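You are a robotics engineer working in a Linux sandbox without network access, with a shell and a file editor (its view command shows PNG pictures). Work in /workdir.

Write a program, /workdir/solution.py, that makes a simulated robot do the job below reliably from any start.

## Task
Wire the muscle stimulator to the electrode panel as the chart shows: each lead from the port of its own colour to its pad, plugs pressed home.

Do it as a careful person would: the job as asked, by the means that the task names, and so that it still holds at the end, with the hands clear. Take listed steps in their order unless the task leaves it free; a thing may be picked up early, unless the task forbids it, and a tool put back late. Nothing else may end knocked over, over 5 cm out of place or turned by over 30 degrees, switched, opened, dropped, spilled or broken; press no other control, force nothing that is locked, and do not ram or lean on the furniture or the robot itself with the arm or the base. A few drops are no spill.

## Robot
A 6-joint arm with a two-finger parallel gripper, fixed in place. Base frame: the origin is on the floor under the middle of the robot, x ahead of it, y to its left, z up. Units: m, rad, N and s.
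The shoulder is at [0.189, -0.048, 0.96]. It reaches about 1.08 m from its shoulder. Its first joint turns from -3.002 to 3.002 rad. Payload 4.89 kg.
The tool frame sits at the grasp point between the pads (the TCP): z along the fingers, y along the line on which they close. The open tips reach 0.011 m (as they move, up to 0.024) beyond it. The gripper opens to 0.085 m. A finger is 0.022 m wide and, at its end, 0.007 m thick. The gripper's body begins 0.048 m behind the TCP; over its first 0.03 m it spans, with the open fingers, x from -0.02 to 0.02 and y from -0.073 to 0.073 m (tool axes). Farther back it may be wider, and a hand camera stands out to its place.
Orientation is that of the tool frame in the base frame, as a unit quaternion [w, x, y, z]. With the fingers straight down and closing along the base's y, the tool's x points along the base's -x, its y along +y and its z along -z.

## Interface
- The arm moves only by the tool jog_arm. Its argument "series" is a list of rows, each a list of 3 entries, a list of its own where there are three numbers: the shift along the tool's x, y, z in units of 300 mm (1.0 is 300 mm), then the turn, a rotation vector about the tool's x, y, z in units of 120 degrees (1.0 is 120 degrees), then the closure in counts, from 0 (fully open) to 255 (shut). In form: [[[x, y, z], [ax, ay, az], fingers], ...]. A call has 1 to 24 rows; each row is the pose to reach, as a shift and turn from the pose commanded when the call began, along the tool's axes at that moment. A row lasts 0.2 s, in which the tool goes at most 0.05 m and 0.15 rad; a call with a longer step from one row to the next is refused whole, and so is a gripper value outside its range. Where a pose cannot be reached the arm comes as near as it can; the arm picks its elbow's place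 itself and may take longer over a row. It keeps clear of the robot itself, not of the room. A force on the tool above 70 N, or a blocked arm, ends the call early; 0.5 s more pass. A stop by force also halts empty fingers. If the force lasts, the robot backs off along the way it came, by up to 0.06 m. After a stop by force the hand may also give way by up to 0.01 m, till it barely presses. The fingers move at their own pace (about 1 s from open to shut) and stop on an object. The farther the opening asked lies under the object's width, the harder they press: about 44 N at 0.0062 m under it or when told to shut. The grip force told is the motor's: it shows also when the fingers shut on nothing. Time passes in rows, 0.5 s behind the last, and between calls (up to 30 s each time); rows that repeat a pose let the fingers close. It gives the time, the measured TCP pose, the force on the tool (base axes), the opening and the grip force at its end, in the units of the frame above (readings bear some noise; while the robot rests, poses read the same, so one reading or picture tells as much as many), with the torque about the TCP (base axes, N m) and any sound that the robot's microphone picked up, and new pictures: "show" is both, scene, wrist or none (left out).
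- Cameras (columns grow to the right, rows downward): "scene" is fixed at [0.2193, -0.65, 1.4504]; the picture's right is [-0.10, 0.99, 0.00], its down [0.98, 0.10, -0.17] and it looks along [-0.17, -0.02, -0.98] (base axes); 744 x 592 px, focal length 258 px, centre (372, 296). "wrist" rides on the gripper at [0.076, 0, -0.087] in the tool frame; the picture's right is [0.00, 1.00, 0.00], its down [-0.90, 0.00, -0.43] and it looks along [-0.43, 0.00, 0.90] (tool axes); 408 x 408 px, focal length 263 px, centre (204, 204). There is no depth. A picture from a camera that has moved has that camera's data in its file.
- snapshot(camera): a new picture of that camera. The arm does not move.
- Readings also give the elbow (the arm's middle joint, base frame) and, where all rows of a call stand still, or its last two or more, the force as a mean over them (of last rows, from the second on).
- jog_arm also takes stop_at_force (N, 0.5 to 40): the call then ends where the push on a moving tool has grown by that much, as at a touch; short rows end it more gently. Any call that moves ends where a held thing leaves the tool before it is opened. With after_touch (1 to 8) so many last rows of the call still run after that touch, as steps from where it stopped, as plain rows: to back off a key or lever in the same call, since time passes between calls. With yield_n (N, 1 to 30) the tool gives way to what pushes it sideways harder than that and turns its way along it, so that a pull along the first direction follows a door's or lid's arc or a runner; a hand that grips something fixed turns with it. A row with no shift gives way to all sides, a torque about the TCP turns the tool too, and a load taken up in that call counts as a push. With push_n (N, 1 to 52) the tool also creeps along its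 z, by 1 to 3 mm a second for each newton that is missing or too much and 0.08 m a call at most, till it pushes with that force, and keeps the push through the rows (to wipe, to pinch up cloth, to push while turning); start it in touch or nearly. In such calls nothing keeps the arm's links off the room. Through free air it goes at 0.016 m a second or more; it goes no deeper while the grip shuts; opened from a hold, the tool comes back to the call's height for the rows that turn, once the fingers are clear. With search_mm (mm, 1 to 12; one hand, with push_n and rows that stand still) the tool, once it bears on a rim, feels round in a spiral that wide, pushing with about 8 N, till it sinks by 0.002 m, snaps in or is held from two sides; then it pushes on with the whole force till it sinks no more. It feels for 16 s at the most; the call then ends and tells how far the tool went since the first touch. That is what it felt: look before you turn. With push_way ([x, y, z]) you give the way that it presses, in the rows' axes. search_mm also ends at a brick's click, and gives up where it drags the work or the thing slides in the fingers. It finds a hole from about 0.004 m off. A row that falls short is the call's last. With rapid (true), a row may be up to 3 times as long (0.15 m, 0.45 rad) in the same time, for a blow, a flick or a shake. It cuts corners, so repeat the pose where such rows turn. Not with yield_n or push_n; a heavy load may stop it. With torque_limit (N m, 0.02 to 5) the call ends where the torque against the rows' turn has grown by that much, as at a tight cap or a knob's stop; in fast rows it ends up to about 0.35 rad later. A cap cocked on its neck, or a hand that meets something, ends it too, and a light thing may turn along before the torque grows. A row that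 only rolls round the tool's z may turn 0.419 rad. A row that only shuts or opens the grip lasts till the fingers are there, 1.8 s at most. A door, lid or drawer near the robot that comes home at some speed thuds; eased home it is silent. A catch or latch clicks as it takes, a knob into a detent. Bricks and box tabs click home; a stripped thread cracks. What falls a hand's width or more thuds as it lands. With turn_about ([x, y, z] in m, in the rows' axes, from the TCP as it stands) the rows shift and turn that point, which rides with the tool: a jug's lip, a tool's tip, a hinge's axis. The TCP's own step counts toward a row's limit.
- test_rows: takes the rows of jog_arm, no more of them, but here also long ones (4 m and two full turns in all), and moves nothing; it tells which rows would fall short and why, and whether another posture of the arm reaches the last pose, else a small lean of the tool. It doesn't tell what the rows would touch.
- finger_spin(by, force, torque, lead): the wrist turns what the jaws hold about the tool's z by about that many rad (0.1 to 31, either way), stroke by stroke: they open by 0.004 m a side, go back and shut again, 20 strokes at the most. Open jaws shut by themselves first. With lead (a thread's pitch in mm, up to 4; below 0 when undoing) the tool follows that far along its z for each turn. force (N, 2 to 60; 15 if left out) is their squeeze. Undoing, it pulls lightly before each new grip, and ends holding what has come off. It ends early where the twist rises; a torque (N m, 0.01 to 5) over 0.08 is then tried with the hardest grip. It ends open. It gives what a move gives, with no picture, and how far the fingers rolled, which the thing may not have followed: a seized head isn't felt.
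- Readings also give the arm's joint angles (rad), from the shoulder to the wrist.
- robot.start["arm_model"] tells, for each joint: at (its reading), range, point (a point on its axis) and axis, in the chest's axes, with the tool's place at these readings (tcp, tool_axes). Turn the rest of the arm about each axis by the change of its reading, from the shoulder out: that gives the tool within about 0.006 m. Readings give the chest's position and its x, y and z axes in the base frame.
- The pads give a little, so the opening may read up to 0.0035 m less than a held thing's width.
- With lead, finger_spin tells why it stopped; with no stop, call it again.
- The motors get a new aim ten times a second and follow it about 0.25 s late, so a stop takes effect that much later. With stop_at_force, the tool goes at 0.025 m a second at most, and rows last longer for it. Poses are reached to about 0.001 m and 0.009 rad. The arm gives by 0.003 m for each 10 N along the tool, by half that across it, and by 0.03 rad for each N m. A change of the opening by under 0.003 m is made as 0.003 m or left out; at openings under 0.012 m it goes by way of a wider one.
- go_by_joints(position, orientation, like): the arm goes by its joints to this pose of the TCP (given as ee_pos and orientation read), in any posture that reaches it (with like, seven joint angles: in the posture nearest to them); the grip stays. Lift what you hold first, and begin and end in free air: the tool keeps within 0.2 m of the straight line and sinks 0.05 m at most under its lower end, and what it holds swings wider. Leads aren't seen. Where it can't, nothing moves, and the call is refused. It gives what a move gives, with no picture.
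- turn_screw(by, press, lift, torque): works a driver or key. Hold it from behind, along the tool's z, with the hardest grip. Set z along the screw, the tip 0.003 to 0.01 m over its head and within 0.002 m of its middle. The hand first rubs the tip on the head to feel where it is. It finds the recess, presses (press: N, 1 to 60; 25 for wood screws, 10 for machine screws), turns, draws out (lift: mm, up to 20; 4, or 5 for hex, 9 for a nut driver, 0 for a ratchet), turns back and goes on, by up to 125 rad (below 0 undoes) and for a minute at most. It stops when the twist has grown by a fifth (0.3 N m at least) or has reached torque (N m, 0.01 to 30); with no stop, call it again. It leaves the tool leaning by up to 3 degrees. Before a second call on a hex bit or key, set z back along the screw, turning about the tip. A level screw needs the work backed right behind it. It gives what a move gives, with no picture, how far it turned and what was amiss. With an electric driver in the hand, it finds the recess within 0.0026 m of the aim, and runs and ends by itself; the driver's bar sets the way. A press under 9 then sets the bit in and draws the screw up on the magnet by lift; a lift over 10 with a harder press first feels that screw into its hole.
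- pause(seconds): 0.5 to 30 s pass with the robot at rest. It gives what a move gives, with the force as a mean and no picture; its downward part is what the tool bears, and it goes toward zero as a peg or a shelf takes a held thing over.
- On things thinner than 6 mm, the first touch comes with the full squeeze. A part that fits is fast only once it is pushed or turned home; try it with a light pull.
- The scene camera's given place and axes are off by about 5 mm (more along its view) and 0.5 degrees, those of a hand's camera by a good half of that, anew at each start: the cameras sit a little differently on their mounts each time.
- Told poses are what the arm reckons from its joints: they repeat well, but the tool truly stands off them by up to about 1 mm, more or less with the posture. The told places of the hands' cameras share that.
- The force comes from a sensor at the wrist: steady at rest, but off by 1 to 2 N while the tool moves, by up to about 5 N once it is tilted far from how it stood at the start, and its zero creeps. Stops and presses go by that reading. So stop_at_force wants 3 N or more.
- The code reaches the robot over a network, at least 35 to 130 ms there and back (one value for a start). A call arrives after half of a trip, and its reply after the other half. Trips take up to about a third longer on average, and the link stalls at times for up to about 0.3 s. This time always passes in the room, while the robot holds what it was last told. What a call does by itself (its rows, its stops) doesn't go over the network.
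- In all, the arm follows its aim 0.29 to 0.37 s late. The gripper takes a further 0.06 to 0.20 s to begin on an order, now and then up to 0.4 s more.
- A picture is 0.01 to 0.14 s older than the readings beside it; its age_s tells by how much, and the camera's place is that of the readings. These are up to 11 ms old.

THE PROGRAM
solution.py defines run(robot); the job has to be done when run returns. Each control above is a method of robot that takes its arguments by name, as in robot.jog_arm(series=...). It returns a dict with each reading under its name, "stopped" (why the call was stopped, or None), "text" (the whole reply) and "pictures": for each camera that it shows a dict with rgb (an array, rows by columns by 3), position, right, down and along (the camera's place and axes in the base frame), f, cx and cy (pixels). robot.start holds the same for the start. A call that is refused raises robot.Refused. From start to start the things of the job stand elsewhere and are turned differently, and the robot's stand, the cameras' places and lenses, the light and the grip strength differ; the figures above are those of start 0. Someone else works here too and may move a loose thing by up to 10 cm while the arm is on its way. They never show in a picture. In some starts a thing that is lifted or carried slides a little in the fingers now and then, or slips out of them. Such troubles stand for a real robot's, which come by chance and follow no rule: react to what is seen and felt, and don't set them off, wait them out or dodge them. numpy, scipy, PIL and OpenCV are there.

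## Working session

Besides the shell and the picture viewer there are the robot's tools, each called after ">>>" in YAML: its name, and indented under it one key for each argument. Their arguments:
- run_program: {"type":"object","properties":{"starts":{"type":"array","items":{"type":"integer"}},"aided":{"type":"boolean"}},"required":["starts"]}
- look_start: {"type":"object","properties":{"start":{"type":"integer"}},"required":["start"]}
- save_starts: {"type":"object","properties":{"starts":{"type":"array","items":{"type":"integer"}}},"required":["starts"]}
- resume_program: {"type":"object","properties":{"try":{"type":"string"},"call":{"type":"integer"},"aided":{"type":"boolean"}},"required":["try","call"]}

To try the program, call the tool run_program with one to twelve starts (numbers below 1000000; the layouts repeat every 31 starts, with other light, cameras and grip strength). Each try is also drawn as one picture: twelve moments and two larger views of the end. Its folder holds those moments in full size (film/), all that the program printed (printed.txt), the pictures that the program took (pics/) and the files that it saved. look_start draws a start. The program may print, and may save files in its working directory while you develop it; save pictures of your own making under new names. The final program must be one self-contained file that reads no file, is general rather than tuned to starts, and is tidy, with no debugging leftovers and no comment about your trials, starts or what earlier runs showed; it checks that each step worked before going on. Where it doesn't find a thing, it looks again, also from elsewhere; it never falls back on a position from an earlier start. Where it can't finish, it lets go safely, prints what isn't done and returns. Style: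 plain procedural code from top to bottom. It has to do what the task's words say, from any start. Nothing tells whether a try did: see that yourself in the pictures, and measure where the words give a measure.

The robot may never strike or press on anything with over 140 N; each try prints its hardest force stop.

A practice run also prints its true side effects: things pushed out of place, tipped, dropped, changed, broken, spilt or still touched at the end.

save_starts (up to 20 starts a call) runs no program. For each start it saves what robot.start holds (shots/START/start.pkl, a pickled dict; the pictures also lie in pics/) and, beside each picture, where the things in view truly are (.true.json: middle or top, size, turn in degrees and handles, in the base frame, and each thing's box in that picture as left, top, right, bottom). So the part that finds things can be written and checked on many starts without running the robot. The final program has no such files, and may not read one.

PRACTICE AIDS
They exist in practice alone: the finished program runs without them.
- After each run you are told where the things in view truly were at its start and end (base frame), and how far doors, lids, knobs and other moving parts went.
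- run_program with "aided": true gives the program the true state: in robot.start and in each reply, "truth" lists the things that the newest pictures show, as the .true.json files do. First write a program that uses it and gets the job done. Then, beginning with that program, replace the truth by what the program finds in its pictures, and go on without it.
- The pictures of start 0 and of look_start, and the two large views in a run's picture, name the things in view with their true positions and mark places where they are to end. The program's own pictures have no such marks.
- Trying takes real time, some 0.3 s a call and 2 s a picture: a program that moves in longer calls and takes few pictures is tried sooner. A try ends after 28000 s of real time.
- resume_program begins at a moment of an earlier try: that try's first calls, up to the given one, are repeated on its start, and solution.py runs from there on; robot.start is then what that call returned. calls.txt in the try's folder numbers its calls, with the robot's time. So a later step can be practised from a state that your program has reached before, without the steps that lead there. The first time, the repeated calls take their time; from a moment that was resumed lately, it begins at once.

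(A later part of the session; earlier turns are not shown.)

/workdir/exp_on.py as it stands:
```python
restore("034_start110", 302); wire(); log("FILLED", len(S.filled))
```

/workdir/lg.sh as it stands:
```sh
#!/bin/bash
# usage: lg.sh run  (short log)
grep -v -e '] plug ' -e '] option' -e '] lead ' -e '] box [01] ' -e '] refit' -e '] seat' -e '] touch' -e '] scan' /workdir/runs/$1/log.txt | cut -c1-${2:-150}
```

```bash
cd /workdir && sed -n 1,380p parts/e_work.py
```

```text
# ---------------------------------------------------------------- taking a plug

def within_reach(plug):
    """Whether a plug lies as near to its lead's other end, if that is plugged in, as the lead allows."""
    return all(np.linalg.norm(plug.centre - anchor) < LEAD_LENGTH + 0.04 for anchor in anchors(plug.colour))


def believable(plug):
    """Whether a plug is within its lead's reach, and not where a close look has twice shown none."""
    missed = sum(other.colour == plug.colour and np.linalg.norm(other.centre - plug.centre) < 0.012 for other in S.missed)
    return missed < 2 and within_reach(plug)


def follow_box(view, k):
    """Take over a box's new place if the picture shows that it has been moved; True if so."""
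    box = S.boxes[k]
    seen = locate_box(view, box, 0.13, 0.6)
    log("box", k, seen and (round(seen.score, 2), seen.top - box.top, round(wrap(seen.yaw - box.yaw), 3), list(seen.holes)))
    slack = 0.004 if seen and len(seen.holes) > 1 else 0.008
    if seen and (np.linalg.norm(seen.top - box.top) > slack or abs(wrap(seen.yaw - box.yaw)) > 12 * slack):
        log("BOX MOVED")
        S.boxes[k] = seen
    return S.boxes[k] is seen


def overview():
    """A picture of the whole bench, with the boxes' places brought up to date."""
    set_grip(OPEN)
    for _ in range(3):
        view = look(bench(0.0, 0.1), 0.52, S.front)
        if view:
            for k in (0, 1):
                if follow_box(view, k):
                    near = look(S.boxes[k].top, 0.3, S.front)
                    S.boxes[k] = near and locate_box(near, S.boxes[k], 0.02, 0.12) or S.boxes[k]
            return view
        rise_clear()
    raise GiveUp("the arm cannot get over the bench")


def loose_plugs(views):
    """A map of the table, with the loose plugs that the views show."""
    chart = table_map([view for view in views if view], bench(0.0, 0.16), 0.52, 0.27)
    chart.plugs = []
    for colour in (colour for colour in range(5) if free_sockets(colour)):
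        plugs = [measure_plug(plug, chart.views) for plug in spot_plugs(chart, colour)[:4]]
        log("plug", [(colour, plug.centre, round(plug.yaw, 2), round(plug.rise, 2), round(plug.roll, 2), round(plug.misfit, 2)) for plug in plugs if plug])
        plugs = [plug for plug in plugs if plug and believable(plug)]
        chart.plugs += sorted(plugs, key=lambda plug: plug.doubt)[:len(free_sockets(colour))]
    return chart


def survey():
    """Look for the loose plugs from nearby, and from more places if a lead shows none."""
    views = [overview()]
    begun = [colour for colour in range(5) if len(free_sockets(colour)) == 1]
    wanted = begun or [colour for colour in range(5) if free_sockets(colour)]
    chart = table_map(views, bench(0.0, 0.16), 0.52, 0.27)
    spotted = [plug.centre for colour in wanted for plug in spot_plugs(chart, colour)[:len(free_sockets(colour))]
               if within_reach(plug)]
    aheads = [(centre - S.middle) @ level(S.front) for centre in spotted] or [0.18]
    targets = [bench(right, np.clip((min(aheads) + max(aheads)) / 2, 0.15, 0.3)) for right in (0.2, 0.0, -0.2)]
    views += [look(target, 0.33, S.front) for target in (spotted[:1] if begun and spotted else targets)]
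    chart = loose_plugs(views)
    if set(wanted) - {plug.colour for plug in chart.plugs}:
        log("LOOK AGAIN")
        views += [look(bench(right, ahead), 0.33, S.front)
                  for right, ahead in ((-0.36, 0.2), (-0.27, 0.0), (-0.09, 0.0), (0.09, 0.0), (0.27, 0.0), (0.36, 0.2), (0.0, 0.25))]
        chart = loose_plugs(views)
    if S.known_table is None:
        things = [box.top for box in S.boxes] + [plug.centre for plug in chart.plugs]
        S.known_table = cv2.convexHull(np.float32(things)[:, :2].copy())
    return chart


def held_point(hold, along):
    """A point on the held plug's axis, in the tool's frame."""
    return hold.middle + along * np.array([np.sin(hold.angle), 0.0, np.cos(hold.angle)])


def corner_pose(corner, heading, lean):
    """The pose whose fingertips have their lowest corner at a point."""
    pose = np.array([0.0, 0.0, 0.0, heading, lean])
    return shifted(pose, corner - axes(pose) @ [-PAD_HALF_WIDTH * np.sign(lean), 0.0, PAD_TIP])


def grasp_pose(plug, grasp):
    """The pose whose fingertips take the plug's body, clear of its front face and of what it lies on."""
    facing = np.sign(np.cos(grasp.skew))
    along = facing * (BODY_HALF - 0.004 - 2 * PAD_HALF_WIDTH * np.cos(grasp.lean)) + grasp.along
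    corner = plug.centre + along * plug_axes(plug)[:, 0] + (grasp.lift - PLUG_HALF) * UP
    corner[2] = max(corner[2], ground(corner) + grasp.lift)
    return corner_pose(corner, plug.yaw + grasp.skew, max(0.01, grasp.lean + facing * np.clip(plug.rise, -0.3, 0.15)))


def foreign_gap(chart, colour, point, yaw):
    """How near other loose leads pass by the side of a point on this one."""
    others = [other for other in range(5) if other != colour and free_sockets(other)]
    row, column = cell_of(chart, point).round().astype(int)
    near = np.s_[max(row - 40, 0):max(row + 40, 0), max(column - 40, 0):max(column + 40, 0)]
    cells = chart.grid[near][chart.shares[near][..., others].sum(-1) > 0.5] - point
    return abs(cells[abs(cells @ level(yaw)) < 0.012] @ level(yaw + np.pi / 2)).min(initial=1.0)


def room_at(pose, gap, plugs):
    """The hand's room at a grasp and how it crowds the standing leads; None if the arm cannot come down on it."""
    balls = body_balls(pose, gap)
    if balls is None or any(arm_posture(pose + [0, 0, 0.08, turn, 0]) is None for turn in (-0.03, 0.03)):
        return None
    room = hard_room(balls, [plug for plug in plugs if np.linalg.norm(plug.centre - pose[:3]) < 0.15])
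    return 1500 * max(0.0, 0.004 - room) + 0.3 * brushing(balls) if room > 0.0008 else None


def plan_grasp(chart, plug, styles=((0.785, 0), (0.7, 0), (0.61, 0)), skews=(0.0, 0.1, -0.1, 0.18, -0.18),
               gaps=(0.027, 0.021), width=2 * PLUG_HALF):
    """The best way to take a plug, of the styles (lean, shift towards the pin); None if the fingers find no room."""
    others = [other for other in chart.plugs
              if other.colour != plug.colour or np.linalg.norm(other.centre - plug.centre) > 0.008]
    grasps = []
    for (lean, along), gap, skew in itertools.product(styles, gaps, skews):
        beside = foreign_gap(chart, plug.colour, plug.centre + (along - 0.005) * level(plug.yaw), plug.yaw)
        crowded, askew = beside < gap / 2 + 0.009, abs(np.sin(skew))
        grasp = SimpleNamespace(lean=lean, along=along, gap=gap + 0.03 * askew, skew=skew, width=width,
                                lift=0.0052 if crowded else 0.0022)
        price = room_at(grasp_pose(plug, grasp), grasp.gap, others)
        if price is not None and room_at(grasp_pose(plug, grasp), width, others) is not None:
            price += 8 * abs(styles[0][0] - lean) + 150 * abs(along) + 100 * (gaps[0] - gap)
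            grasp.price = price + 15 * askew + 1.5 * crowded
            grasps.append(grasp)
    return min(grasps, key=lambda grasp: grasp.price, default=None)


def sight_again(plug, view):
    """The plug as a new picture shows it, or None if it no longer lies there."""
    near = table_map([view], on_plane(view, project(view, plug.centre), S.table + PLUG_HALF), 0.05, 0.05)
    for spotted in spot_plugs(near, plug.colour):
        centre = on_plane(view, project(view, spotted.centre), plug.centre[2])
        if np.linalg.norm(centre - plug.centre) < 0.012 and abs(wrap(spotted.yaw - plug.yaw)) < 0.4:
            return SimpleNamespace(colour=plug.colour, centre=centre, yaw=spotted.yaw, rise=plug.rise, roll=plug.roll)
    fitted = fit_plug(plug, [view])
    return fitted if fitted.misfit < 0.2 and np.linalg.norm(fitted.centre - plug.centre) < 0.012 else None


def see_tilt(plug):
    """Bring a plug's pose up to date with a picture from its side, which shows how it is tilted."""
    view = look(plug.centre, 0.2, plug.yaw + np.pi / 2 * np.sign(wrap(S.front - plug.yaw)), 0.9)
    fitted = view and fit_plug(plug, [view] + plug.views[:2])
    log("TILT", plug.centre, round(plug.rise, 2), fitted and (fitted.centre, round(fitted.rise, 2), round(fitted.roll, 2), round(fitted.misfit, 2)))
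    if fitted and fitted.misfit < 0.23:
        vars(plug).update(vars(fitted))


def holding(width=2 * PLUG_HALF):
    """Whether the fingers stand as wide as a plug's body, over its faces or over its edges, or as the part given."""
    return -0.0013 < S.reading["finger_gap"] - width < 0.0045


def rise_clear():
    move(shifted(here(), 0.08 * UP))


def make_hold(colour, centre, way):
    """How a plug with this middle and this way of its pin sits in the fingers as they stand."""
    place, R = tool()
    return SimpleNamespace(colour=colour, middle=(centre - place) @ R * [1, 0, 1], taken_at=here(),
                           angle=np.arctan2(way @ R[:, 0], way @ R[:, 2]), anchors=anchors(colour))


def lay_flat(plug):
    """Press a plug that the fingers have caught by its edges against what it lies on, so that it rolls square."""
    before = here()[2]
    press(12, rows=6)
    press(1)
    lowest = ground(plug.centre) + max(PLUG_HALF, S.reading["finger_gap"] / 2)
    plug.centre[2] = max(plug.centre[2] + here()[2] - before, lowest)
    log("FLATTENED", S.reading["finger_gap"], round(here()[2] - before, 4))


def take(plug, grasp):
    """Take a plug off the table; how it sits in the fingers, or None."""
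    set_grip(grip_for(grasp.gap))
    if not travel(shifted(grasp_pose(plug, grasp), 0.08 * UP)):
        return None
    views = plug.views[:1]
    for start, end in ((0.045, 0.018), (0.017, 0.0)):
        view = snapshot()
        seen = sight_again(plug, view)
        if seen is None:
            log("PLUG HAS GONE")
            S.missed.append(plug)
            rise_clear()
            return None
        views = [view] + (views if np.linalg.norm(seen.centre - plug.centre) < 0.004 else [])
        plug = fit_plug(seen, views)
        log("refit", plug.centre, round(plug.yaw, 3), round(plug.rise, 2), round(plug.roll, 2), round(plug.misfit, 2), len(views))
        pose = grasp_pose(plug, grasp)
        if arm_posture(pose) is None or not move(shifted(pose, start * UP)):
            rise_clear()
            return None
        move(shifted(pose, end * UP), stop_at_force=6)
        if here()[2] > pose[2] + end + 0.003:
            log("BLOCKED", here() - unwound(pose), S.reading["force"], S.reading["stopped"])
            rise_clear()
            return None
    set_grip(SHUT)
    log("gap", S.reading["finger_gap"], S.reading["grip_force"], S.reading["force"])
    if S.reading["finger_gap"] > 2 * PLUG_HALF + 0.0002:
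        lay_flat(plug)
    if not holding(grasp.width):
        set_grip(grip_for(grasp.gap))
        rise_clear()
        return None
    hold = make_hold(plug.colour, plug.centre, plug_axes(plug)[:, 0])
    log("seat", hold.middle, round(hold.angle, 3))
    move(shifted(here(), 0.06 * UP), step=0.025)
    return hold if holding(grasp.width) else None


def set_down(pose, hold=None):
    """Carry what the fingers hold to a pose on the table, and leave it there."""
    if S.reading["finger_gap"] > 0.001:
        stops = best_way(here(), shifted(pose, 0.04 * UP), 2 * PLUG_HALF, hold)[1]
        if move(*stops, shifted(pose, 0.02 * UP), step=0.025):
            move(shifted(pose, 0.002 * UP), stop_at_force=4)
    set_grip(grip_for(0.024))
    rise_clear()


# ---------------------------------------------------------------- freeing a plug that is hemmed in

def on_table(point):
    """How far a point is within the part of the table on which things have been seen to lie."""
    return cv2.pointPolygonTest(S.known_table, tuple(point[:2]), True)


def overstretch(colour, point):
    """By how much a point is too far from where a lead is plugged in for its other plug to lie there at ease."""
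    return sum(max(0.0, np.linalg.norm(point - anchor) - (LEAD_LENGTH - 0.08)) for anchor in anchors(colour))


def better_place(chart, plug, pose):
    """The pose in which the hand, holding on as at the given pose, lays the plug in the open; None if none."""
    rest = SimpleNamespace(grid=chart.grid, shares=chart.shares, plugs=[p for p in chart.plugs if p is not plug])
    clutter = cv2.blur((~chart.bare & (chart.shares[..., plug.colour] < 0.1)).astype(np.float32), (45, 45))
    along_bench = wrap(2 * (S.front + np.pi / 2 - plug.yaw)) / 2
    places = []
    for right, ahead in itertools.product(np.arange(-0.12, 0.121, 0.03), np.arange(0.06, 0.32, 0.02)):
        centre = bench((plug.centre - S.middle) @ level(S.front + np.pi / 2) + right, ahead, PLUG_HALF)
        moved = np.linalg.norm(centre - plug.centre)
        if moved > 0.025 and on_table(centre) > 0 and overstretch(plug.colour, centre) == 0:
            price = 30 * ndimage.map_coordinates(clutter, cell_of(chart, [centre]), order=0, cval=1.0)[0]
            price += 200 * max(0.0, 0.06 - box_distance(centre)) + 100 * max(0.0, 0.03 - on_table(centre)) + 30 * moved
            places += [(price + abs(turn), centre, turn) for turn in (0.0, along_bench / 2, along_bench)]
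    options = []
    for price, centre, turn in sorted(places, key=lambda place: place[0])[:25]:
        laid = SimpleNamespace(colour=plug.colour, centre=centre, yaw=plug.yaw + turn, rise=0.0, roll=0.0)
        grasp = plan_grasp(rest, laid, skews=(0.0,))
        end = np.r_[centre + Rotation.from_rotvec(turn * UP).apply(pose[:3] - plug.centre), pose[3] + turn, pose[4]]
        end[2] = max(end[2], pose[2] - plug.centre[2] + centre[2], corner_pose(S.middle, 0.0, pose[4])[2])
        room = room_at(end, 0.024, rest.plugs)
        if grasp and room is not None and abs(unwound(end)[3] - unwound(pose)[3]) < 2:
            options.append((price + grasp.price + room, end))
    log("place", options and min(options, key=lambda option: option[0])[1] - pose)
    return min(options, key=lambda option: option[0])[1] if options else None


def plan_body_lift(chart, plug):
    """A grasp on a plug's body with the hand as upright as need be, or None."""
    styles = (0.01, 0), (0.01, 0.014), (0.01, -0.014), (0.35, 0), (0.7, 0)
    return plan_grasp(chart, plug, styles, (0.0, 0.2, -0.2, np.pi, np.pi + 0.2, np.pi - 0.2))


def plan_pin_lift(chart, plug):
    """A grasp on a plug's pin, for one that lies side by side with another, or None."""
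    return plan_grasp(chart, plug, [(0.01, 0.028)], (0.0, np.pi), [0.0125], PIN_WIDTH) if abs(plug.rise) < 0.2 else None


def lift_aside(chart, plug, grasp):
    """Lift a plug and lay it in the open."""
    hold = take(plug, grasp)
    if hold:
        place = better_place(chart, plug, hold.taken_at)
        set_down(hold.taken_at if place is None else place, hold)


def plan_pinch(chart, colour, spots, gap):
    """The best way to pinch a lead on its own at one of the spots, an early one if may be; None if there is no room."""
    options = []
    for count, (point, way) in enumerate(spots):
        beside = foreign_gap(chart, colour, point, way)
        for skew, flip, lean in itertools.product((0.0, 0.4, -0.4), (0.0, np.pi), (0.0, 0.3, 0.6)):
            pose = corner_pose(np.r_[point[:2], S.table + 0.001], way + skew + flip, lean)
            price = room_at(pose, gap + 0.002, chart.plugs) if beside > gap / 2 + 0.002 else None
            if price is not None:
                price += 400 * max(0.0, gap - beside) + min(abs(count - 1), 4) + 0.1 * count + 5 * abs(skew) + 3 * lean
                options.append(SimpleNamespace(price=price, pose=pose, gap=gap, way=way, near=count < 4))
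    return min(options, key=lambda option: option.price, default=None)


def plan_draw(chart, plug):
    """A pinch on a plug's lead, or None."""
    return plan_pinch(chart, plug.colour, follow_lead(chart, plug), 0.02)


def pinch(pose, gap):
    """Come down over a lead till the fingertips feel the table, and shut them; True if they hold it."""
    set_grip(grip_for(gap))
    if not travel(shifted(pose, 0.08 * UP)):
        return False
    move(shifted(pose, 0.05 * UP))
    move(shifted(pose, -0.004 * UP), stop_at_force=4)
    if here()[2] < pose[2] + 0.003:
        move(shifted(here(), 0.0012 * UP))
        set_grip(SHUT)
        log("pinched", here() - unwound(pose), S.reading["finger_gap"])
    if 0.0005 < S.reading["finger_gap"] < 0.0065:
        return True
    set_grip(grip_for(gap))
    rise_clear()
    return False


def draw_aside(chart, plug, plan):
    """Pinch a plug's lead; close behind the plug, carry it into the open, and from farther off, tow it that way."""
    def openness(turn):
        end = shifted(pose, -0.07 * level(plan.way + turn))
        room = min(box_distance(end[:3]), 0.1) + 3 * min(on_table(end), 0.03) - 0.01 * abs(turn)
        return room - (room_at(end, 0.024, chart.plugs) is None)

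    if pinch(plan.pose, plan.gap):
        pose = here()
        move(shifted(pose, 0.02 * UP))
        place = better_place(chart, plug, pose) if plan.near else None
        turn = max(np.linspace(-1, 1, 7), key=openness)
        set_down(shifted(pose, -0.07 * level(plan.way + turn)) if place is None else place)


def haul_in(chart, colour):
    """Lift a lead by its far end and draw it in, to bring back a plug that is out of sight, as over the table's edge."""
    origin = (anchors(colour) or [S.middle])[0]
    spots = far_end(chart.views[0], colour, origin)
    view = spots and look(spots[0][0], 0.3, S.front)
    plan = view and plan_pinch(chart, colour, far_end(view, colour, origin), 0.03)
    log("HAUL", colour, spots[:1], plan)
    if plan and pinch(plan.pose, plan.gap):
        pose = here()
        inward = bench(0.7 * (pose[:3] - S.middle) @ level(S.front + np.pi / 2), 0.14) - np.r_[pose[:2], S.table]
        move(shifted(pose, 0.12 * UP + 0.25 * inward), shifted(pose, 0.1 * UP + 0.6 * inward), step=0.015)
        set_down(shifted(pose, inward + 0.01 * UP))


def plan_slide(chart, plug):
    """A pose with the shut fingertips on a plug's top, or None."""
    others = [other for other in chart.plugs if other is not plug]
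    options = []
    for turn, aside in itertools.product(np.arange(4) * np.pi / 2, (0.0, 0.004, -0.004, 0.008, -0.008)):
        tip = plug.centre + aside * level(plug.yaw + np.pi / 2) + PLUG_HALF * UP
        pose = corner_pose(tip, plug.yaw + turn, 0.0)
        price = room_at(pose, 0.0, others)
        if price is not None:
            price += 300 * abs(aside) + 600 * max(0.0, abs(aside * np.cos(turn)) - 0.004)
            options.append(SimpleNamespace(price=10 + price / 2, pose=pose))
    return min(options, key=lambda option: option.price, default=None)


def slide_aside(chart, plug, plan):
    """Slide a plug slowly towards the open with the fingertips on its top."""
    def crowding(way):
        path = plug.centre + np.outer([0.01, 0.02, 0.035], level(way))
        near = sum(np.clip(0.04 - np.linalg.norm(path - other.centre, axis=1), 0, None)
                   for other in chart.plugs if other is not plug)
        price = 300 * (near + 2 * np.clip(0.05 - box_distance(path), 0, None)).sum() + 3 * abs(np.sin(way - plug.yaw))
        price += 200 * overstretch(plug.colour, path[-1])
        return price + hazard(line(pose, shifted(pose, path[-1] - plug.centre), 0.01), 0.0)

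    pose = plan.pose
    way = min(np.arange(0, 2 * np.pi, 0.3), key=crowding)
    set_grip(grip_for(0.03))
```

```bash
cd /workdir && sed -n 381,720p parts/e_work.py; cat devwrap.py
```

```text
    if not travel(shifted(pose, 0.08 * UP)):
        return
    view = snapshot()
    if box_distance(between(plug.centre, camera(view)[0], 40)).min() > 0.004 and sight_again(plug, view) is None:
        S.missed.append(plug)
        return
    set_grip(SHUT)
    move(shifted(pose, 0.04 * UP))
    move(shifted(pose, -0.004 * UP), stop_at_force=4)
    touched = here()[2]
    for _ in range(5):
        if abs(touched - pose[2]) > 0.008 or abs(here()[2] - touched) > 0.002:
            break
        move(shifted(here(), 0.007 * level(way)), step=0.0015, push_n=4, push_way=[0, 0, 1])
        log("dragged", here() - unwound(pose), S.reading["force"], S.reading["stopped"])
    rise_clear()


def shift_plug(chart, plug):
    """Move a plug that the leaning hand cannot get at, or one in its way, by the likeliest means not yet worn out."""
    means = [(plan_body_lift, lift_aside), (plan_pin_lift, lift_aside), (plan_draw, draw_aside), (plan_slide, slide_aside)]
    options = []
    for near in (near for near in chart.plugs if np.linalg.norm(near.centre - plug.centre) < 0.04):
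        for planner, mover in means:
            plan = planner(chart, near)
            log("means", near.colour, planner.__name__, plan and round(plan.price, 1))
            if plan:
                price = plan.price + 2 * (near is not plug) + 4 * S.shifts[near.colour, planner]
                options.append((price, near, planner, mover, plan))
    if options:
        _, near, planner, mover, plan = min(options, key=lambda option: option[0])
        log("shift", near.colour, planner.__name__, plan)
        S.shifts[near.colour, planner] += 1
        mover(chart, near, plan)


# ---------------------------------------------------------------- plugging in

def pin_pose(hold, point, heading):
    """The pose that holds the plug upright with its pin's tip at a point."""
    pose = np.array([0.0, 0.0, 0.0, heading, -hold.angle])
    return shifted(pose, point - axes(pose) @ held_point(hold, BODY_HALF + PIN_LENGTH))


def overhanging(where, colour):
    """Points, seen from straight above, at which other leads hang about a socket."""
    wired = [other for other in range(5) if other != colour and len(free_sockets(other)) < 2]
    view = look(socket(*where), 0.3, S.front) if wired else None
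    if view is None:
        return np.zeros((0, 3))
    grid = plane_grid(socket(*where) + 0.035 * UP, 0.0, 0.12, 0.12, 0.001)
    shades, seen = sample(view, tint(view), grid)
    return grid[seen & (colour_shares(shades)[..., wired].sum(-1) > 0.5)]


def clear_run_up(cables, hole, heading):
    """How far before a socket the plug must come down, so as to push hanging leads aside and not trap them."""
    ahead, aside = (cables - hole) @ level(heading), (cables - hole) @ level(heading + np.pi / 2)
    for run_up in np.arange(0.0, 0.12, 0.005):
        if (np.maximum(abs(ahead - run_up - 0.002), abs(aside)) < 0.013 + 0.08 * run_up).sum() < 4:
            break
    return run_up


def hooking(hole, heading):
    """The price for coming to a socket over a standing plug, whose lead would be dragged along and trapped."""
    way = between(hole + 0.03 * level(heading), hole + 0.15 * level(heading), 13)
    gap = min((np.linalg.norm((way - socket(*where))[:, :2], axis=1).min() for where in S.filled), default=1.0)
    return 1000 * max(0.0, 0.04 - gap)


def plan_approach(hold, where, cables):
    """The side from which to come to a socket, the run-up, and the stops on the way to above its beginning."""
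    hole = socket(*where)
    options = []
    for turn in np.arange(-1.4, 1.41, 0.2):
        heading = S.front + turn
        run_up = clear_run_up(cables, hole, heading)
        above = pin_pose(hold, hole + 0.006 * UP, heading)
        hover = shifted(above, run_up * level(heading) + 0.04 * UP)
        price = hazard([hover, *line(shifted(above, run_up * level(heading)), above, 0.012)], 0.022, hold)
        price += 0.5 * hazard([shifted(hover, out * level(heading)) for out in (0.04, 0.08)], 0.022)
        options.append((price + hooking(hole, heading) + 3 * abs(turn) + 40 * run_up, heading, run_up, hover))
    ways = []
    for price, heading, run_up, hover in sorted(options, key=lambda option: option[0])[:3]:
        for out in (0.17, 0.11, 0.05):
            stage = shifted(hover, max(0.0, out - run_up) * level(heading) + 0.01 * UP)
            first, stops = best_way(here(), stage, 2 * PLUG_HALF, hold)
            last = hazard(line(stage, hover), 2 * PLUG_HALF, hold)
            ways.append((2 * price + first + last - (0 if hold.anchors else 40 * out), heading, run_up, stops + [hover]))
    return min(ways, key=lambda way: way[0])


def draw_up(by):
    move(shifted(here(), by * UP), step=0.02)


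def standing_out(hold, hole):
    """How far the held plug is from home, by the place of the fingers."""
    place, R = tool()
    return (place + R @ hold.middle - hole)[2] - BODY_HALF


def aim(view, hold, where):
    """From above a socket, see where it is and whether the plug has slid in the fingers."""
    place, R = tool()
    posed = place + R @ hold.middle, R @ Rotation.from_rotvec([0, hold.angle - np.pi / 2, 0]).as_matrix()
    slide, misfit = slide_along(outline_patch(view, hold.colour, *posed, 0.012, held=True), *posed, 0.3)
    hold.middle = held_point(hold, slide - 0.0007 if abs(slide - 0.0007) > 0.0012 else 0.0)
    pixel = find_holes(view, S.boxes[where[0]]).get(where[1])
    hole = socket(*where) if pixel is None else on_plane(view, pixel, socket(*where)[2])
    log("hover", pixel is not None and hole - socket(*where), "slide", round(slide, 4), round(misfit, 2), hold.middle)
    if not -0.003 < slide < 0.008 or misfit > 0.22:
        return None
    return hole if np.linalg.norm(hole - socket(*where)) > 0.0025 else socket(*where)


def come_in(hold, hole, heading, run_up):
    """Bring the pin in low over the run-up, to just above the hole."""
    above = pin_pose(hold, hole + 0.003 * UP, heading)
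    if not move(shifted(above, run_up * level(heading) + 0.002 * UP), step=0.02):
        return False
    if run_up:
        move(above, stop_at_force=10)
        log("swept", here() - unwound(above), S.reading["force"], S.reading["stopped"])
    return (here() - above)[:3] @ level(heading) < 0.004


def probe(hold, hole, heading):
    """Try the pin on and about the hole with light, straight pushes; how far ahead it sank in, or None."""
    offsets = [(0, 0), (3, 0), (-3, 0), (6, 0), (-6, 0), (1.5, 2.5), (1.5, -2.5), (-1.5, 2.5), (-1.5, -2.5), (9, 0), (-9, 0)]
    felt, flat = {}, PIN_LENGTH - 0.0003
    for _ in range(len(offsets) + 2):
        deep = [offset for offset in felt if felt[offset] < flat - SUNK]
        if not deep and not offsets:
            break
        ahead, aside = offset = min(deep, key=felt.get) if deep else offsets.pop(0)
        spot = hole + 0.001 * (ahead * level(heading) + aside * level(heading + np.pi / 2))
        above = pin_pose(hold, spot + (max(flat, PIN_LENGTH) - PIN_LENGTH + 0.003) * UP, heading)
        if not move(above, above, step=0.02) or not holding():
            break
        press(min(14.0, 0.52 * S.reading["grip_force"]), rows=8)
        felt[offset] = standing_out(hold, hole)
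        log("probe", ahead, aside, round(felt[offset], 4), S.reading["force"])
        if felt[offset] < flat - SUNK:
            return 0.001 * ahead if holding() and felt[offset] > -0.004 else None
        flat = sorted(felt.values())[-2:][0]
        draw_up(0.009)
    return None


def held_sideways():
    """Whether the socket keeps the plug from following a slight sideways move, as it does once the pin is well in."""
    start = here()[:3]
    jog([[[0, 0.003 / 0.3, 0], [0, 0, 0], S.grip]] * 2)
    followed = np.linalg.norm(here()[:3] - start)
    log("sideways", round(followed, 4), S.reading["force"])
    jog([[[0, -0.003 / 0.3, 0], [0, 0, 0], S.grip]] * 2)
    return followed < 0.002


def press_shoulders(hole, heading, lean):
    """Press a standing plug down with the fingertips on its top, braced on its collar; how far it then stands out."""
    top = corner_pose(hole + 2 * BODY_HALF * UP, heading, lean)
    move(shifted(top, 0.009 * UP), step=0.02)
    set_grip(grip_for(0.0095))
    move(shifted(top, -0.007 * UP), stop_at_force=5)
    log("touch", round(here()[2] - top[2], 4), S.reading["finger_gap"])
    if here()[2] > top[2] - 0.004:
        set_grip(SHUT)
        log("collar", S.reading["finger_gap"], S.reading["force"])
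        press(32)
        log("loaded", round(here()[2] - top[2], 4), S.reading["force"], S.reading["finger_gap"])
        press(LIGHT_TOUCH)
    out = here()[2] - top[2]
    log("home", round(out, 4), S.reading["force"], S.reading["finger_gap"])
    set_grip(grip_for(0.022))
    return out


def comb(hole, heading, lean, way):
    """Draw the open fingertips past a standing plug's foot, to take out a lead that is caught under it."""
    start = corner_pose(hole - way * 0.011 * level(heading), heading, lean)
    move(shifted(start, 0.012 * UP), step=0.02)
    move(shifted(start, -0.003 * UP), stop_at_force=4)
    felt = here()[2] - start[2]
    log("COMB", way, round(felt, 4), S.reading["force"])
    start[2] += min(felt, 0.003) + 0.0013
    move(start, shifted(start, way * 0.027 * level(heading)), stop_at_force=12)
    return felt


def back_off(heading):
    pose = here()
    move(shifted(pose, 0.004 * UP), shifted(pose, 0.03 * level(heading) + 0.01 * UP),
         shifted(pose, 0.1 * level(heading) + 0.02 * UP), step=0.025)


def press_home(hole, heading):
    """Let go of a plug that stands in its socket and press it home; how far it stands out in the end."""
    side, lean = level(heading + np.pi / 2), here()[4]
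    hole = hole + (here()[:3] - hole) @ side * side
    set_grip(grip_for(0.022))
    out = press_shoulders(hole, heading, lean)
    for way in (-1, 1, -1, 1):
        if out < HOME_WITHIN:
            break
        felt = comb(hole, heading, lean, way)
        out = press_shoulders(hole, heading, lean) - (felt if abs(felt) < 0.002 else 0.0)
    return out


def plug_in(hold, where, cables):
    """Carry the held plug to its socket and press it home; True if it sits there."""
    for _ in range(2):
        price, heading, run_up, stops = plan_approach(hold, where, cables)
        log("approach", round(price, 1), "turn", round(wrap(heading - S.front), 2), "run-up", round(run_up, 3), len(stops))
        if price > 400 or not move(*stops, step=0.025) or not holding():
            log("CARRY STOPPED", S.reading["stopped"], S.reading["finger_gap"])
            return False
        view = snapshot()
        if find_holes(view, S.boxes[where[0]]) or not follow_box(view, where[0]):
            break
    hole = aim(view, hold, where)
    if hole is None:
        return False
    spot = hole + S.habit[where[0]] * level(heading)
    ahead = probe(hold, spot, heading) if come_in(hold, spot, heading, run_up) else None
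    if ahead is not None:
        snapped = press(26)
        log("pushed", round(standing_out(hold, hole), 4), snapped, S.reading["force"], S.reading["finger_gap"])
        press(2)
        if snapped or held_sideways():
            S.habit[where[0]] += 0.4 * ahead
            out = press_home(hole, heading)
            back_off(heading)
            if out > -0.004:
                S.filled[where] = SimpleNamespace(heading=heading, out=out)
            return where in S.filled
    draw_up(0.022)
    move(shifted(here(), 0.025 * UP + 0.03 * level(heading)), step=0.02)
    return False


def check_plugs():
    """Look at the plugs from the front, and strike off those that no longer stand in their sockets."""
    overview()
    for k, box in enumerate(S.boxes):
        view = look(box.top, 0.3, S.front, 0.7)
        holes = find_holes(view, box) if view else {}
        for colour in range(5):
            where = sockets_of(colour)[k]
            if view and where in S.filled:
                centre = socket(*where) + BODY_HALF * UP
                upright = Rotation.from_euler("ZY", [S.filled[where].heading, np.pi / 2]).as_matrix()
                slide, misfit = slide_along(outline_patch(view, colour, centre, upright, 0.008), centre, upright, 1.0)
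                log("check", where, round(slide, 4), round(misfit, 2), where[1] in holes)
                if misfit > 0.45 or misfit > 0.28 and where[1] in holes:
                    log("STRUCK", where)
                    del S.filled[where]


# ---------------------------------------------------------------- the job

def choose(chart):
    """The next lead, with its plug, socket and grasp: one once begun, else one that lies on top, back pads first."""
    options = []
    for colour in (colour for colour in range(5) if free_sockets(colour) and S.tries[colour] < MOST_TRIES):
        sockets, plugs = free_sockets(colour), [plug for plug in chart.plugs if plug.colour == colour]
        port, pad = (socket(*where) for where in sockets_of(colour))
        price = 120 * (pad - S.boxes[1].top) @ level(S.front) - 2 * colour
        price += 2 * max(0, S.tries[colour] - 1) + 200 * (S.tries[colour] >= PUT_OFF)
        if len(sockets) == 1:
            price -= 100
        else:
            hidden = covered_length(chart, plugs) if len(plugs) == 2 else 1.5
            log("lead", colour, "hidden", round(hidden, 2))
            price += 15 * np.clip(hidden - 0.7, 0, 2.5) + 0.1 * hidden
        if not plugs:
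            options.append((price + 40, colour, None, None, None))
            continue
        end = S.tries[colour] // 4 % len(plugs)
        plug = sorted(plugs, key=lambda plug: plug.centre @ (pad - port))[end]
        grasp = plan_grasp(chart, plug)
        log("option", colour, round(price, 1), grasp)
        options.append((price + (min(grasp.price, 3) if grasp else 3), colour, plug, sockets[end], grasp))
    return min(options, key=lambda option: option[0])[1:] if options else None


def work_on(chart, colour, plug, where, grasp):
    """Plug a plug in, or move it to where that can be done; True if it is home."""
    log("CHOICE", colour, where, grasp and (grasp.lean, round(grasp.gap, 3), grasp.skew, grasp.lift, round(grasp.price, 1)))
    if plug is None:
        haul_in(chart, colour)
        return False
    if S.tries[colour] > 1 or plug.centre[2] - ground(plug.centre) > PLUG_HALF + 0.0015:
        see_tilt(plug)
        grasp = plan_grasp(chart, plug)
    if grasp is None or grasp.price > 7 or plug.rise < -0.9 or S.fumbles[colour] > 1:
        S.fumbles[colour] = 0
        shift_plug(chart, plug)
        return False
    cables = overhanging(where, colour)
    hold = take(plug, grasp)
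    if hold and plug_in(hold, where, cables):
        return True
    log("FAILED")
    S.fumbles[colour] += 1
    if hold and S.grip == SHUT:
        set_down(hold.taken_at, hold)
    return False


def wire():
    """Plug in one plug after the other, until a last look finds them all in place or nothing more helps."""
    for _ in range(MOST_ROUNDS):
        if len(S.filled) == 10:
            check_plugs()
        if len(S.filled) == 10:
            return
        chart = survey()
        choice = choose(chart)
        if choice is None:
            log("NO CHOICE")
            return
        colour = choice[0]
        S.tries[colour] += 1
        if work_on(chart, *choice):
            S.tries, S.shifts = [min(tries, PUT_OFF) for tries in S.tries], Counter()
            S.tries[colour] = S.fumbles[colour] = 0


def let_go():
    """Lower whatever the fingers hold till it touches, release it, and lift the hand away."""
    if S.grip == SHUT and S.reading["finger_gap"] > 0.001:
        move(np.r_[here()[:2], S.table + 0.02, here()[3:]], stop_at_force=4)
    set_grip(grip_for(0.03))
    rise_clear()
import sys, os, pickle, time, shutil, traceback, importlib.util
import numpy as np
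class Proxy:
    def __init__(s, robot):
        s._r = robot; s.start = robot.start; s.Refused = robot.Refused; s.calls = [('start', {}, s._slim(robot.start))]
    def _slim(s, r):
        r = dict(r); r['text'] = r.get('text', '').split('truth:')[0]; return r
    def __getattr__(s, name):
        def call(**k):
            r = getattr(s._r, name)(**k); s.calls.append((name, k, s._slim(r))); return r
        return call
def run(robot):
    shutil.copy('/workdir/src.py', 'src_used.py')
    spec = importlib.util.spec_from_file_location('src', 'src_used.py'); src = importlib.util.module_from_spec(spec); spec.loader.exec_module(src)
    p = Proxy(robot); t0 = time.time(); out = open('log.txt', 'w')
    np.set_printoptions(suppress=True, precision=4, linewidth=200)
    def log(*a): print("[%d]" % (len(p.calls) - 1), " ".join(str(x) for x in a).replace("np.float64", "").replace("array", ""), file=out, flush=True)
    src.log = log; src.print = lambda *a: (log('PRINT', *a), print(*a) if not str(a[0]).startswith('chart') else 0)
    states = {}; survey = src.survey
    def saved_survey(*a, **k):
        states[len(p.calls) - 1] = pickle.dumps({k: v for k, v in vars(src.S).items() if k not in ('robot', 'reading', 'shifts')})
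        return survey(*a, **k)
    src.survey = saved_survey
    def restore(run, call):
        st = pickle.load(open(f'/workdir/runs/{run}/states.pkl', 'rb')); vars(src.S).update(pickle.loads(st[max(k for k in st if k <= call)]))
        src.S.robot = p; src.S.reading = robot.start; src.S.shifts = src.Counter(); src.S.fumbles = [0] * 5
        for b, kind in zip(src.S.boxes, (src.STIMULATOR, src.PANEL)): b.kind = kind
    src.restore = restore
    if os.path.exists('/workdir/faults_on.py'): exec(open('/workdir/faults_on.py').read(), vars(src))
    try:
        if os.path.exists('/workdir/exp_on.py'):
            src.robot = p; exec(open('/workdir/exp_on.py').read(), vars(src))
        else:
            src.run(p)
    except Exception:
        log(traceback.format_exc()); print(traceback.format_exc()[-400:])
    finally:
        log('real time', round(time.time() - t0), 'cpu', round(time.process_time())); pickle.dump(p.calls, open('calls.pkl', 'wb')); pickle.dump(states, open('states.pkl', 'wb'))
```

>>> resume_program:
  try: "034_start110"
  call: 302
  aided: true

```text
start 110: the program ran to its end; ended at 695 s after 139 calls; force stops 0; side effects: none; picture: runs/035_start110/film.png
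truly, at the start (base frame, m): blue lead middle [0.633, -0.366, 0.744]; blue plug middle [0.855, -0.422, 0.747], turned 111.0 degrees; blue plug middle [0.413, -0.337, 0.747], turned 130.0 degrees; yellow lead middle [0.616, -0.367, 0.744]; yellow plug middle [0.846, -0.379, 0.747], turned -91.0 degrees; yellow plug middle [0.386, -0.373, 0.747], turned 112.0 degrees; green lead middle [0.533, -0.392, 0.744]; green plug middle [0.765, -0.388, 0.747], turned -175.0 degrees; green plug middle [0.302, -0.391, 0.747], turned 177.0 degrees; orange lead middle [0.615, -0.377, 0.744]; orange plug middle [0.841, -0.331, 0.747], turned 122.0 degrees; orange plug middle [0.389, -0.428, 0.747], turned -81.0 degrees; red lead middle [0.521, -0.445, 0.743]; red plug middle [0.752, -0.457, 0.747], turned 171.0 degrees; red plug middle [0.289, -0.432, 0.747], turned -169.0 degrees
truly, at the end (base frame, m): blue lead middle [0.498, -0.575, 0.823]; blue plug middle [0.638, -0.604, 0.799], turned -94.0 degrees; blue plug middle [0.32, -0.564, 0.786], turned 133.0 degrees; yellow lead middle [0.539, -0.583, 0.816]; yellow plug middle [0.682, -0.609, 0.799], turned -93.0 degrees; yellow plug middle [0.487, -0.617, 0.786], turned 133.0 degrees; green lead middle [0.614, -0.642, 0.82]; green plug middle [0.769, -0.619, 0.799], turned -93.0 degrees; green plug middle [0.484, -0.555, 0.787], turned 46.0 degrees; orange lead middle [0.466, -0.584, 0.805]; orange plug middle [0.594, -0.6, 0.799], turned -105.0 degrees; orange plug middle [0.323, -0.625, 0.786], turned 179.0 degrees; red lead middle [0.558, -0.647, 0.815]; red plug middle [0.726, -0.614, 0.799], turned -94.0 degrees; red plug middle [0.403, -0.59, 0.786], turned 86.0 degrees; back electrode panel middle [0.408, -0.59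, 0.756], turned -177.0 degrees
```

```bash
cd /workdir && ./lg.sh 035_start110 200 | head -80
```

```text
[5] CHOICE 2 (1, 0) None
[7] TILT [ 0.4033 -0.3752  0.7519] -0.16 (([ 0.4026, -0.3747,  0.7472]), (0.02), (-0.28), (0.18))
[7] means 2 plan_body_lift 11.1
[7] means 2 plan_pin_lift 4.2
[7] means 2 plan_draw 4.9
[7] means 2 plan_slide 10.6
[7] means 3 plan_body_lift None
[7] means 3 plan_pin_lift None
[7] means 3 plan_draw 4.7
[7] means 3 plan_slide 10.6
[7] shift 2 plan_pin_lift namespace(lean=0.01, along=0.028, gap=(0.0125), skew=0.0, width=0.003, lift=0.0022, price=(4.2))
[16] gap 0.0052 39.7 [-0.1, 0.6, 0.8]
[17] place [-0.0068 -0.0665 -0.0003  0.3185  0.    ]
[26] CHOICE 2 (1, 0) (0.785, (0.027), 0.0, 0.0022, (0.0))
[28] TILT [ 0.3877 -0.4035  0.7524] -0.11 (([ 0.3869, -0.4029,  0.7477]), (0.01), (-0.32), (0.12))
[39] gap 0.0137 42.9 [-0.2, 0.0, 0.2]
[40] approach 32.9 turn 0.8 run-up 0.0 2
[42] hover [ 0.0008 -0.0007  0.    ] slide 0.0005 0.11 [-0.0041  0.      0.0244]
[45] probe 0 0 0.0049 [1.4, -1.0, 13.6]
[46] pushed 0.0009 True [-0.6, -0.4, 24.7] 0.0137
[52] collar 0.0072 [1.1, -0.3, 0.0]
[53] loaded -0.0001 [-1.9, 4.1, 30.3] 0.0072
[54] home 0.0002 [0.4, 0.2, 7.2] 0.0072
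[65] CHOICE 3 (0, 3) (0.785, (0.027), 0.0, 0.0022, (0.0))
[65] travel 3.0 3
[68] travel 3.1 3
[77] gap 0.0137 43.2 [-0.6, 0.5, -0.8]
[78] approach -0.6 turn 0.0 run-up 0.0 2
[81] hover [ 0.0004 -0.0009  0.    ] slide 0.001 0.08 [-0.003   0.      0.0243]
[84] probe 0 0 0.0051 [-0.8, 0.6, 13.3]
[85] pushed 0.0007 True [-1.7, -1.5, 24.4] 0.0137
[91] collar 0.0072 [0.9, -0.9, -0.4]
[92] loaded 0.0 [-2.8, 1.6, 29.7] 0.0072
[93] home 0.0003 [0.3, -1.2, 6.1] 0.0072
[100] CHOICE 3 (1, 4) (0.7, (0.027), 0.0, 0.0022, (1.4))
[102] TILT [ 0.3768 -0.4886  0.7518] -0.28 (([ 0.3773, -0.4891,  0.7538]), (-0.39), (-0.61), (0.09))
[113] gap 0.0168 42.4 [-0.6, 0.4, 0.8]
[115] FLATTENED 0.0168 -0.0011
[116] approach 0.2 turn 0.0 run-up 0.0 2
[118] hover [ 0.0005 -0.0012  0.    ] slide -0.0005 0.1 [-0.0042  0.      0.0249]
[121] probe 0 0 0.0044 [0.2, -1.4, 12.4]
[122] pushed -0.0004 True [2.1, -0.8, 23.0] 0.0168
[128] collar 0.0068 [1.5, -0.6, -0.2]
[129] loaded 0.0001 [-0.3, 5.1, 30.7] 0.0068
[130] home 0.0005 [0.2, 1.7, 6.7] 0.0068
[137] check (0, 0) 0.0025 0.17 False
[137] check (0, 1) 0.002 0.13 False
[137] check (0, 2) 0.0025 0.1 False
[137] check (0, 3) 0.002 0.13 False
[137] check (0, 4) 0.001 0.21 False
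[139] check (1, 3) -0.0005 0.37 False
[139] check (1, 2) 0.001 0.24 False
[139] check (1, 0) 0.0005 0.19 False
[139] check (1, 4) -0.001 0.21 False
[139] check (1, 1) -0.0015 0.21 False
[139] FILLED 10
[139] real time 328 cpu 19
```

View /workdir/runs/035_start110/film.png

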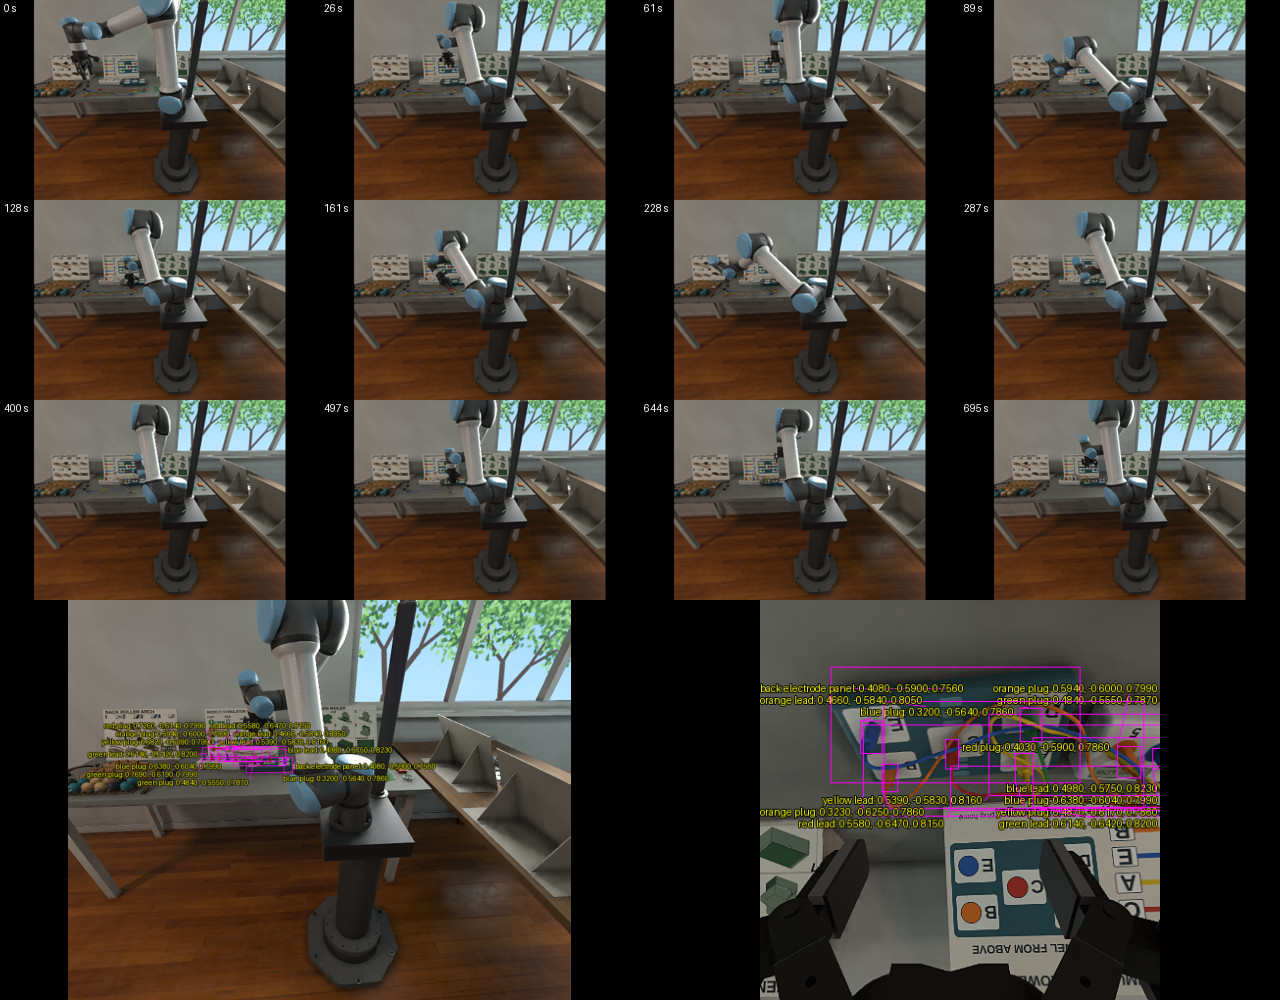

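```bash
cd /workdir && echo 'restore("034_start111", 262); wire(); log("FILLED", len(S.filled))' > exp_on.py
```

```text
(no output)
```

>>> resume_program:
  try: "034_start111"
  call: 262
  aided: true

```text
start 111: the program ran to its end; ended at 863 s after 247 calls; force stops 0; side effects: none; picture: runs/036_start111/film.png
truly, at the start (base frame, m): blue lead middle [0.626, -0.325, 0.744]; blue plug middle [0.855, -0.362, 0.747], turned 160.0 degrees; blue plug middle [0.397, -0.294, 0.747], turned -163.0 degrees; yellow lead middle [0.621, -0.424, 0.743]; yellow plug middle [0.851, -0.402, 0.747], turned 105.0 degrees; yellow plug middle [0.39, -0.447, 0.747], turned 38.0 degrees; green lead middle [0.54, -0.335, 0.743]; green plug middle [0.77, -0.336, 0.747], turned -180.0 degrees; green plug middle [0.31, -0.317, 0.747], turned 164.0 degrees; orange lead middle [0.612, -0.316, 0.744]; orange plug middle [0.836, -0.32, 0.747], turned 166.0 degrees; orange plug middle [0.385, -0.341, 0.747], turned -155.0 degrees; red lead middle [0.543, -0.419, 0.743]; red plug middle [0.771, -0.437, 0.747], turned 165.0 degrees; red plug middle [0.312, -0.429, 0.747], turned 138.0 degrees; muscle stimulator middle [0.688, -0.52, 0.762], turned -180.0 degrees
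truly, at the end (base frame, m): blue lead middle [0.507, -0.539, 0.823]; blue plug middle [0.338, -0.522, 0.786], turned 2.0 degrees; blue plug middle [0.644, -0.512, 0.799], turned 92.0 degrees; yellow lead middle [0.579, -0.541, 0.816]; yellow plug middle [0.688, -0.512, 0.799], turned -87.0 degrees; yellow plug middle [0.501, -0.588, 0.786], turned 93.0 degrees; green lead middle [0.618, -0.52, 0.814]; green plug middle [0.775, -0.511, 0.799], turned 140.0 degrees; green plug middle [0.502, -0.526, 0.786], turned 4.0 degrees; orange lead middle [0.469, -0.531, 0.804]; orange plug middle [0.599, -0.512, 0.799], turned -88.0 degrees; orange plug middle [0.337, -0.584, 0.786], turned 93.0 degrees; red lead middle [0.575, -0.582, 0.842]; red plug middle [0.731, -0.512, 0.799], turned -88.0 degrees; red plug middle [0.42, -0.555, 0.786], turned 92.0 degrees; back electrode panel middle [0.425, -0.555, 0.756], turned 179.0 degrees
truly, parts that move: green mailer left inner wall turns from 90 (shut) to 0 (open) degrees: 0 at the start, 0 to 0 on the way, 0 at the end
```

```bash
cd /workdir && ./lg.sh 036_start111 200 | grep -E "CHOICE|shift|place|FAILED|BLOCKED|GONE|home|FILLED|gap|means" | head -80; echo 'restore("034_start117", 242); wire(); log("FILLED", len(S.filled))' > exp_on.py
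```

```text
[9] CHOICE 3 (0, 3) None
[9] means 0 plan_body_lift None
[9] means 0 plan_pin_lift None
[9] means 0 plan_draw None
[9] means 0 plan_slide 10.8
[9] means 3 plan_body_lift None
[9] means 3 plan_pin_lift 7.2
[9] means 3 plan_draw 6.8
[9] means 3 plan_slide 10.6
[9] shift 3 plan_draw namespace(price=(6.8), pose=([ 0.6107, -0.4375,  0.766 ,  3.8234,  0.6   ]), gap=0.02, way=(0.6817692282451716), near=False)
[29] CHOICE 3 (0, 3) (0.785, (0.03), 0.1, 0.0052, (4.2))
[43] gap 0.0028 17.6 [1.2, 0.9, 13.3]
[45] FAILED
[54] CHOICE 3 (0, 3) (0.785, (0.027), 0.0, 0.0022, (0.2))
[67] gap 0.0137 22.0 [-3.9, 0.1, -1.9]
[83] home -0.0001 [3.0, 5.2, 7.1] 0.0076
[90] CHOICE 3 (1, 4) None
[90] means 0 plan_body_lift 2.1
[90] means 0 plan_pin_lift 4.2
[90] means 0 plan_draw None
[90] means 0 plan_slide 10.6
[90] means 3 plan_body_lift None
[90] means 3 plan_pin_lift None
[90] means 3 plan_draw None
[90] means 3 plan_slide 10.6
[90] shift 0 plan_body_lift namespace(lean=0.01, along=0.014, gap=(0.027000000000000003), skew=3.141592653589793, width=0.014, lift=0.0022, price=(2.100000000000002))
[100] gap 0.0137 21.9 [-0.4, 0.0, -0.1]
[101] place [-0.0015  0.0357 -0.0007  0.      0.    ]
[110] CHOICE 3 (1, 4) (0.785, (0.027), 0.0, 0.0022, (0.0))
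[124] gap 0.0137 22.1 [-0.2, 3.7, -0.8]
[140] home 0.0003 [4.6, 3.3, 6.3] 0.0081
[151] CHOICE 0 (0, 0) (0.785, (0.027), 0.0, 0.0022, (0.5))
[162] gap 0.0168 21.8 [-2.9, 1.7, -2.0]
[180] home -0.0001 [4.2, 5.9, 6.3] 0.0076
[187] CHOICE 0 (1, 3) (0.61, (0.032), 0.18, 0.0022, (13.3))
[187] means 0 plan_body_lift 0.0
[187] means 0 plan_pin_lift 4.2
[187] means 0 plan_draw 0.1
[187] means 0 plan_slide 10.0
[187] shift 0 plan_body_lift namespace(lean=0.01, along=0, gap=(0.027), skew=0.0, width=0.014, lift=0.0022, price=(0.0))
[196] gap 0.0137 22.2 [-0.9, -0.1, -0.3]
[197] place [-0.0009  0.032  -0.      0.569   0.    ]
[206] CHOICE 0 (1, 3) (0.61, (0.027), 0.0, 0.0022, (3.3))
[220] gap 0.0157 22.0 [-2.6, -0.7, 0.6]
[238] home 0.0 [5.3, 4.0, 7.3] 0.0076
[247] FILLED 10
```

>>> resume_program:
  try: "034_start117"
  call: 242
  aided: true

```text
start 117: the program ran to its end; ended at 679 s after 178 calls; force stops 0; side effects: none; picture: runs/037_start117/film.png
truly, at the start (base frame, m): blue lead middle [0.57, -0.294, 0.743]; blue plug middle [0.802, -0.287, 0.747], turned -156.0 degrees; blue plug middle [0.339, -0.3, 0.747], turned 160.0 degrees; yellow lead middle [0.663, -0.269, 0.743]; yellow plug middle [0.432, -0.267, 0.747], turned 178.0 degrees; green lead middle [0.719, -0.333, 0.743]; green plug middle [0.488, -0.338, 0.747], turned 10.0 degrees; orange lead middle [0.617, -0.378, 0.743]; orange plug middle [0.386, -0.362, 0.747], turned 174.0 degrees; red lead middle [0.67, -0.422, 0.743]; red plug middle [0.438, -0.412, 0.747], turned 161.0 degrees; green mailer left back ear middle [0.185, -0.478, 0.741], turned to 0.0 degrees (shut 90.0, open 0.0); green mailer left lid wing middle [0.175, -0.566, 0.741], turned to 0.0 degrees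 (shut 90.0, open 0.0); green mailer left wall top middle [0.23, -0.391, 0.741], turned to 0.0 degrees (shut 90.0, open 0.0); green mailer left outer wall middle [0.195, -0.391, 0.741], turned to -0.0 degrees (shut 90.0, open 0.0); green mailer left inner wall middle [0.264, -0.391, 0.741], turned to 0.0 degrees (shut 90.0, open 0.0)
truly, at the end (base frame, m): blue lead middle [0.581, -0.519, 0.843]; blue plug middle [0.429, -0.526, 0.786], turned 96.0 degrees; yellow lead middle [0.683, -0.598, 0.824]; yellow plug middle [0.6, -0.565, 0.786], turned 6.0 degrees; green lead middle [0.726, -0.508, 0.818]; green plug middle [0.592, -0.503, 0.786], turned 93.0 degrees; orange lead middle [0.566, -0.577, 0.811]; orange plug middle [0.705, -0.496, 0.799], turned -84.0 degrees; orange plug middle [0.438, -0.588, 0.786], turned 95.0 degrees; red lead middle [0.676, -0.569, 0.846]; red plug middle [0.515, -0.545, 0.786], turned 96.0 degrees; back electrode panel middle [0.52, -0.545, 0.756], turned -172.0 degrees; green mailer left inner wall middle [0.264, -0.391, 0.741], turned to 0.0 degrees (shut 90.0, open 0.0); muscle stimulator middle [0.792, -0.511, 0.762], turned 176.0 degrees; green mailer left wall top middle [0.23, -0.391, 0.741], turned to 0.0 degrees (shut 90.0, open 0.0); wiring chart middle [0.727, -0.754, 0.873], turned -180.0 degrees
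truly, parts that move: green mailer left back ear turns from 90 (shut) to 0 (open) degrees: 0 at the start, 0 to 0 on the way, 0 at the end; green mailer left lid wing turns from 90 (shut) to 0 (open) degrees: 0 at the start, 0 to 0 on the way, 0 at the end; green mailer left wall top turns from 90 (shut) to 0 (open) degrees: 0 at the start, 0 to 0 on the way, 0 at the end; green mailer left outer wall turns from 90 (shut) to 0 (open) degrees: -0 at the start, -0 to -0 on the way, -0 at the end; green mailer left inner wall turns from 90 (shut) to 0 (open) degrees: 0 at the start, 0 to 0 on the way, 0 at the end; green mailer lid turns from 90 (shut) to 0 (open) degrees: -0 at the start, -0 to -0 on the way, -0 at the end; green mailer left front ear turns from 90 (shut) to 0 (open) degrees: -0 at the start, -0 to -0 on the way, -0 at the end
```

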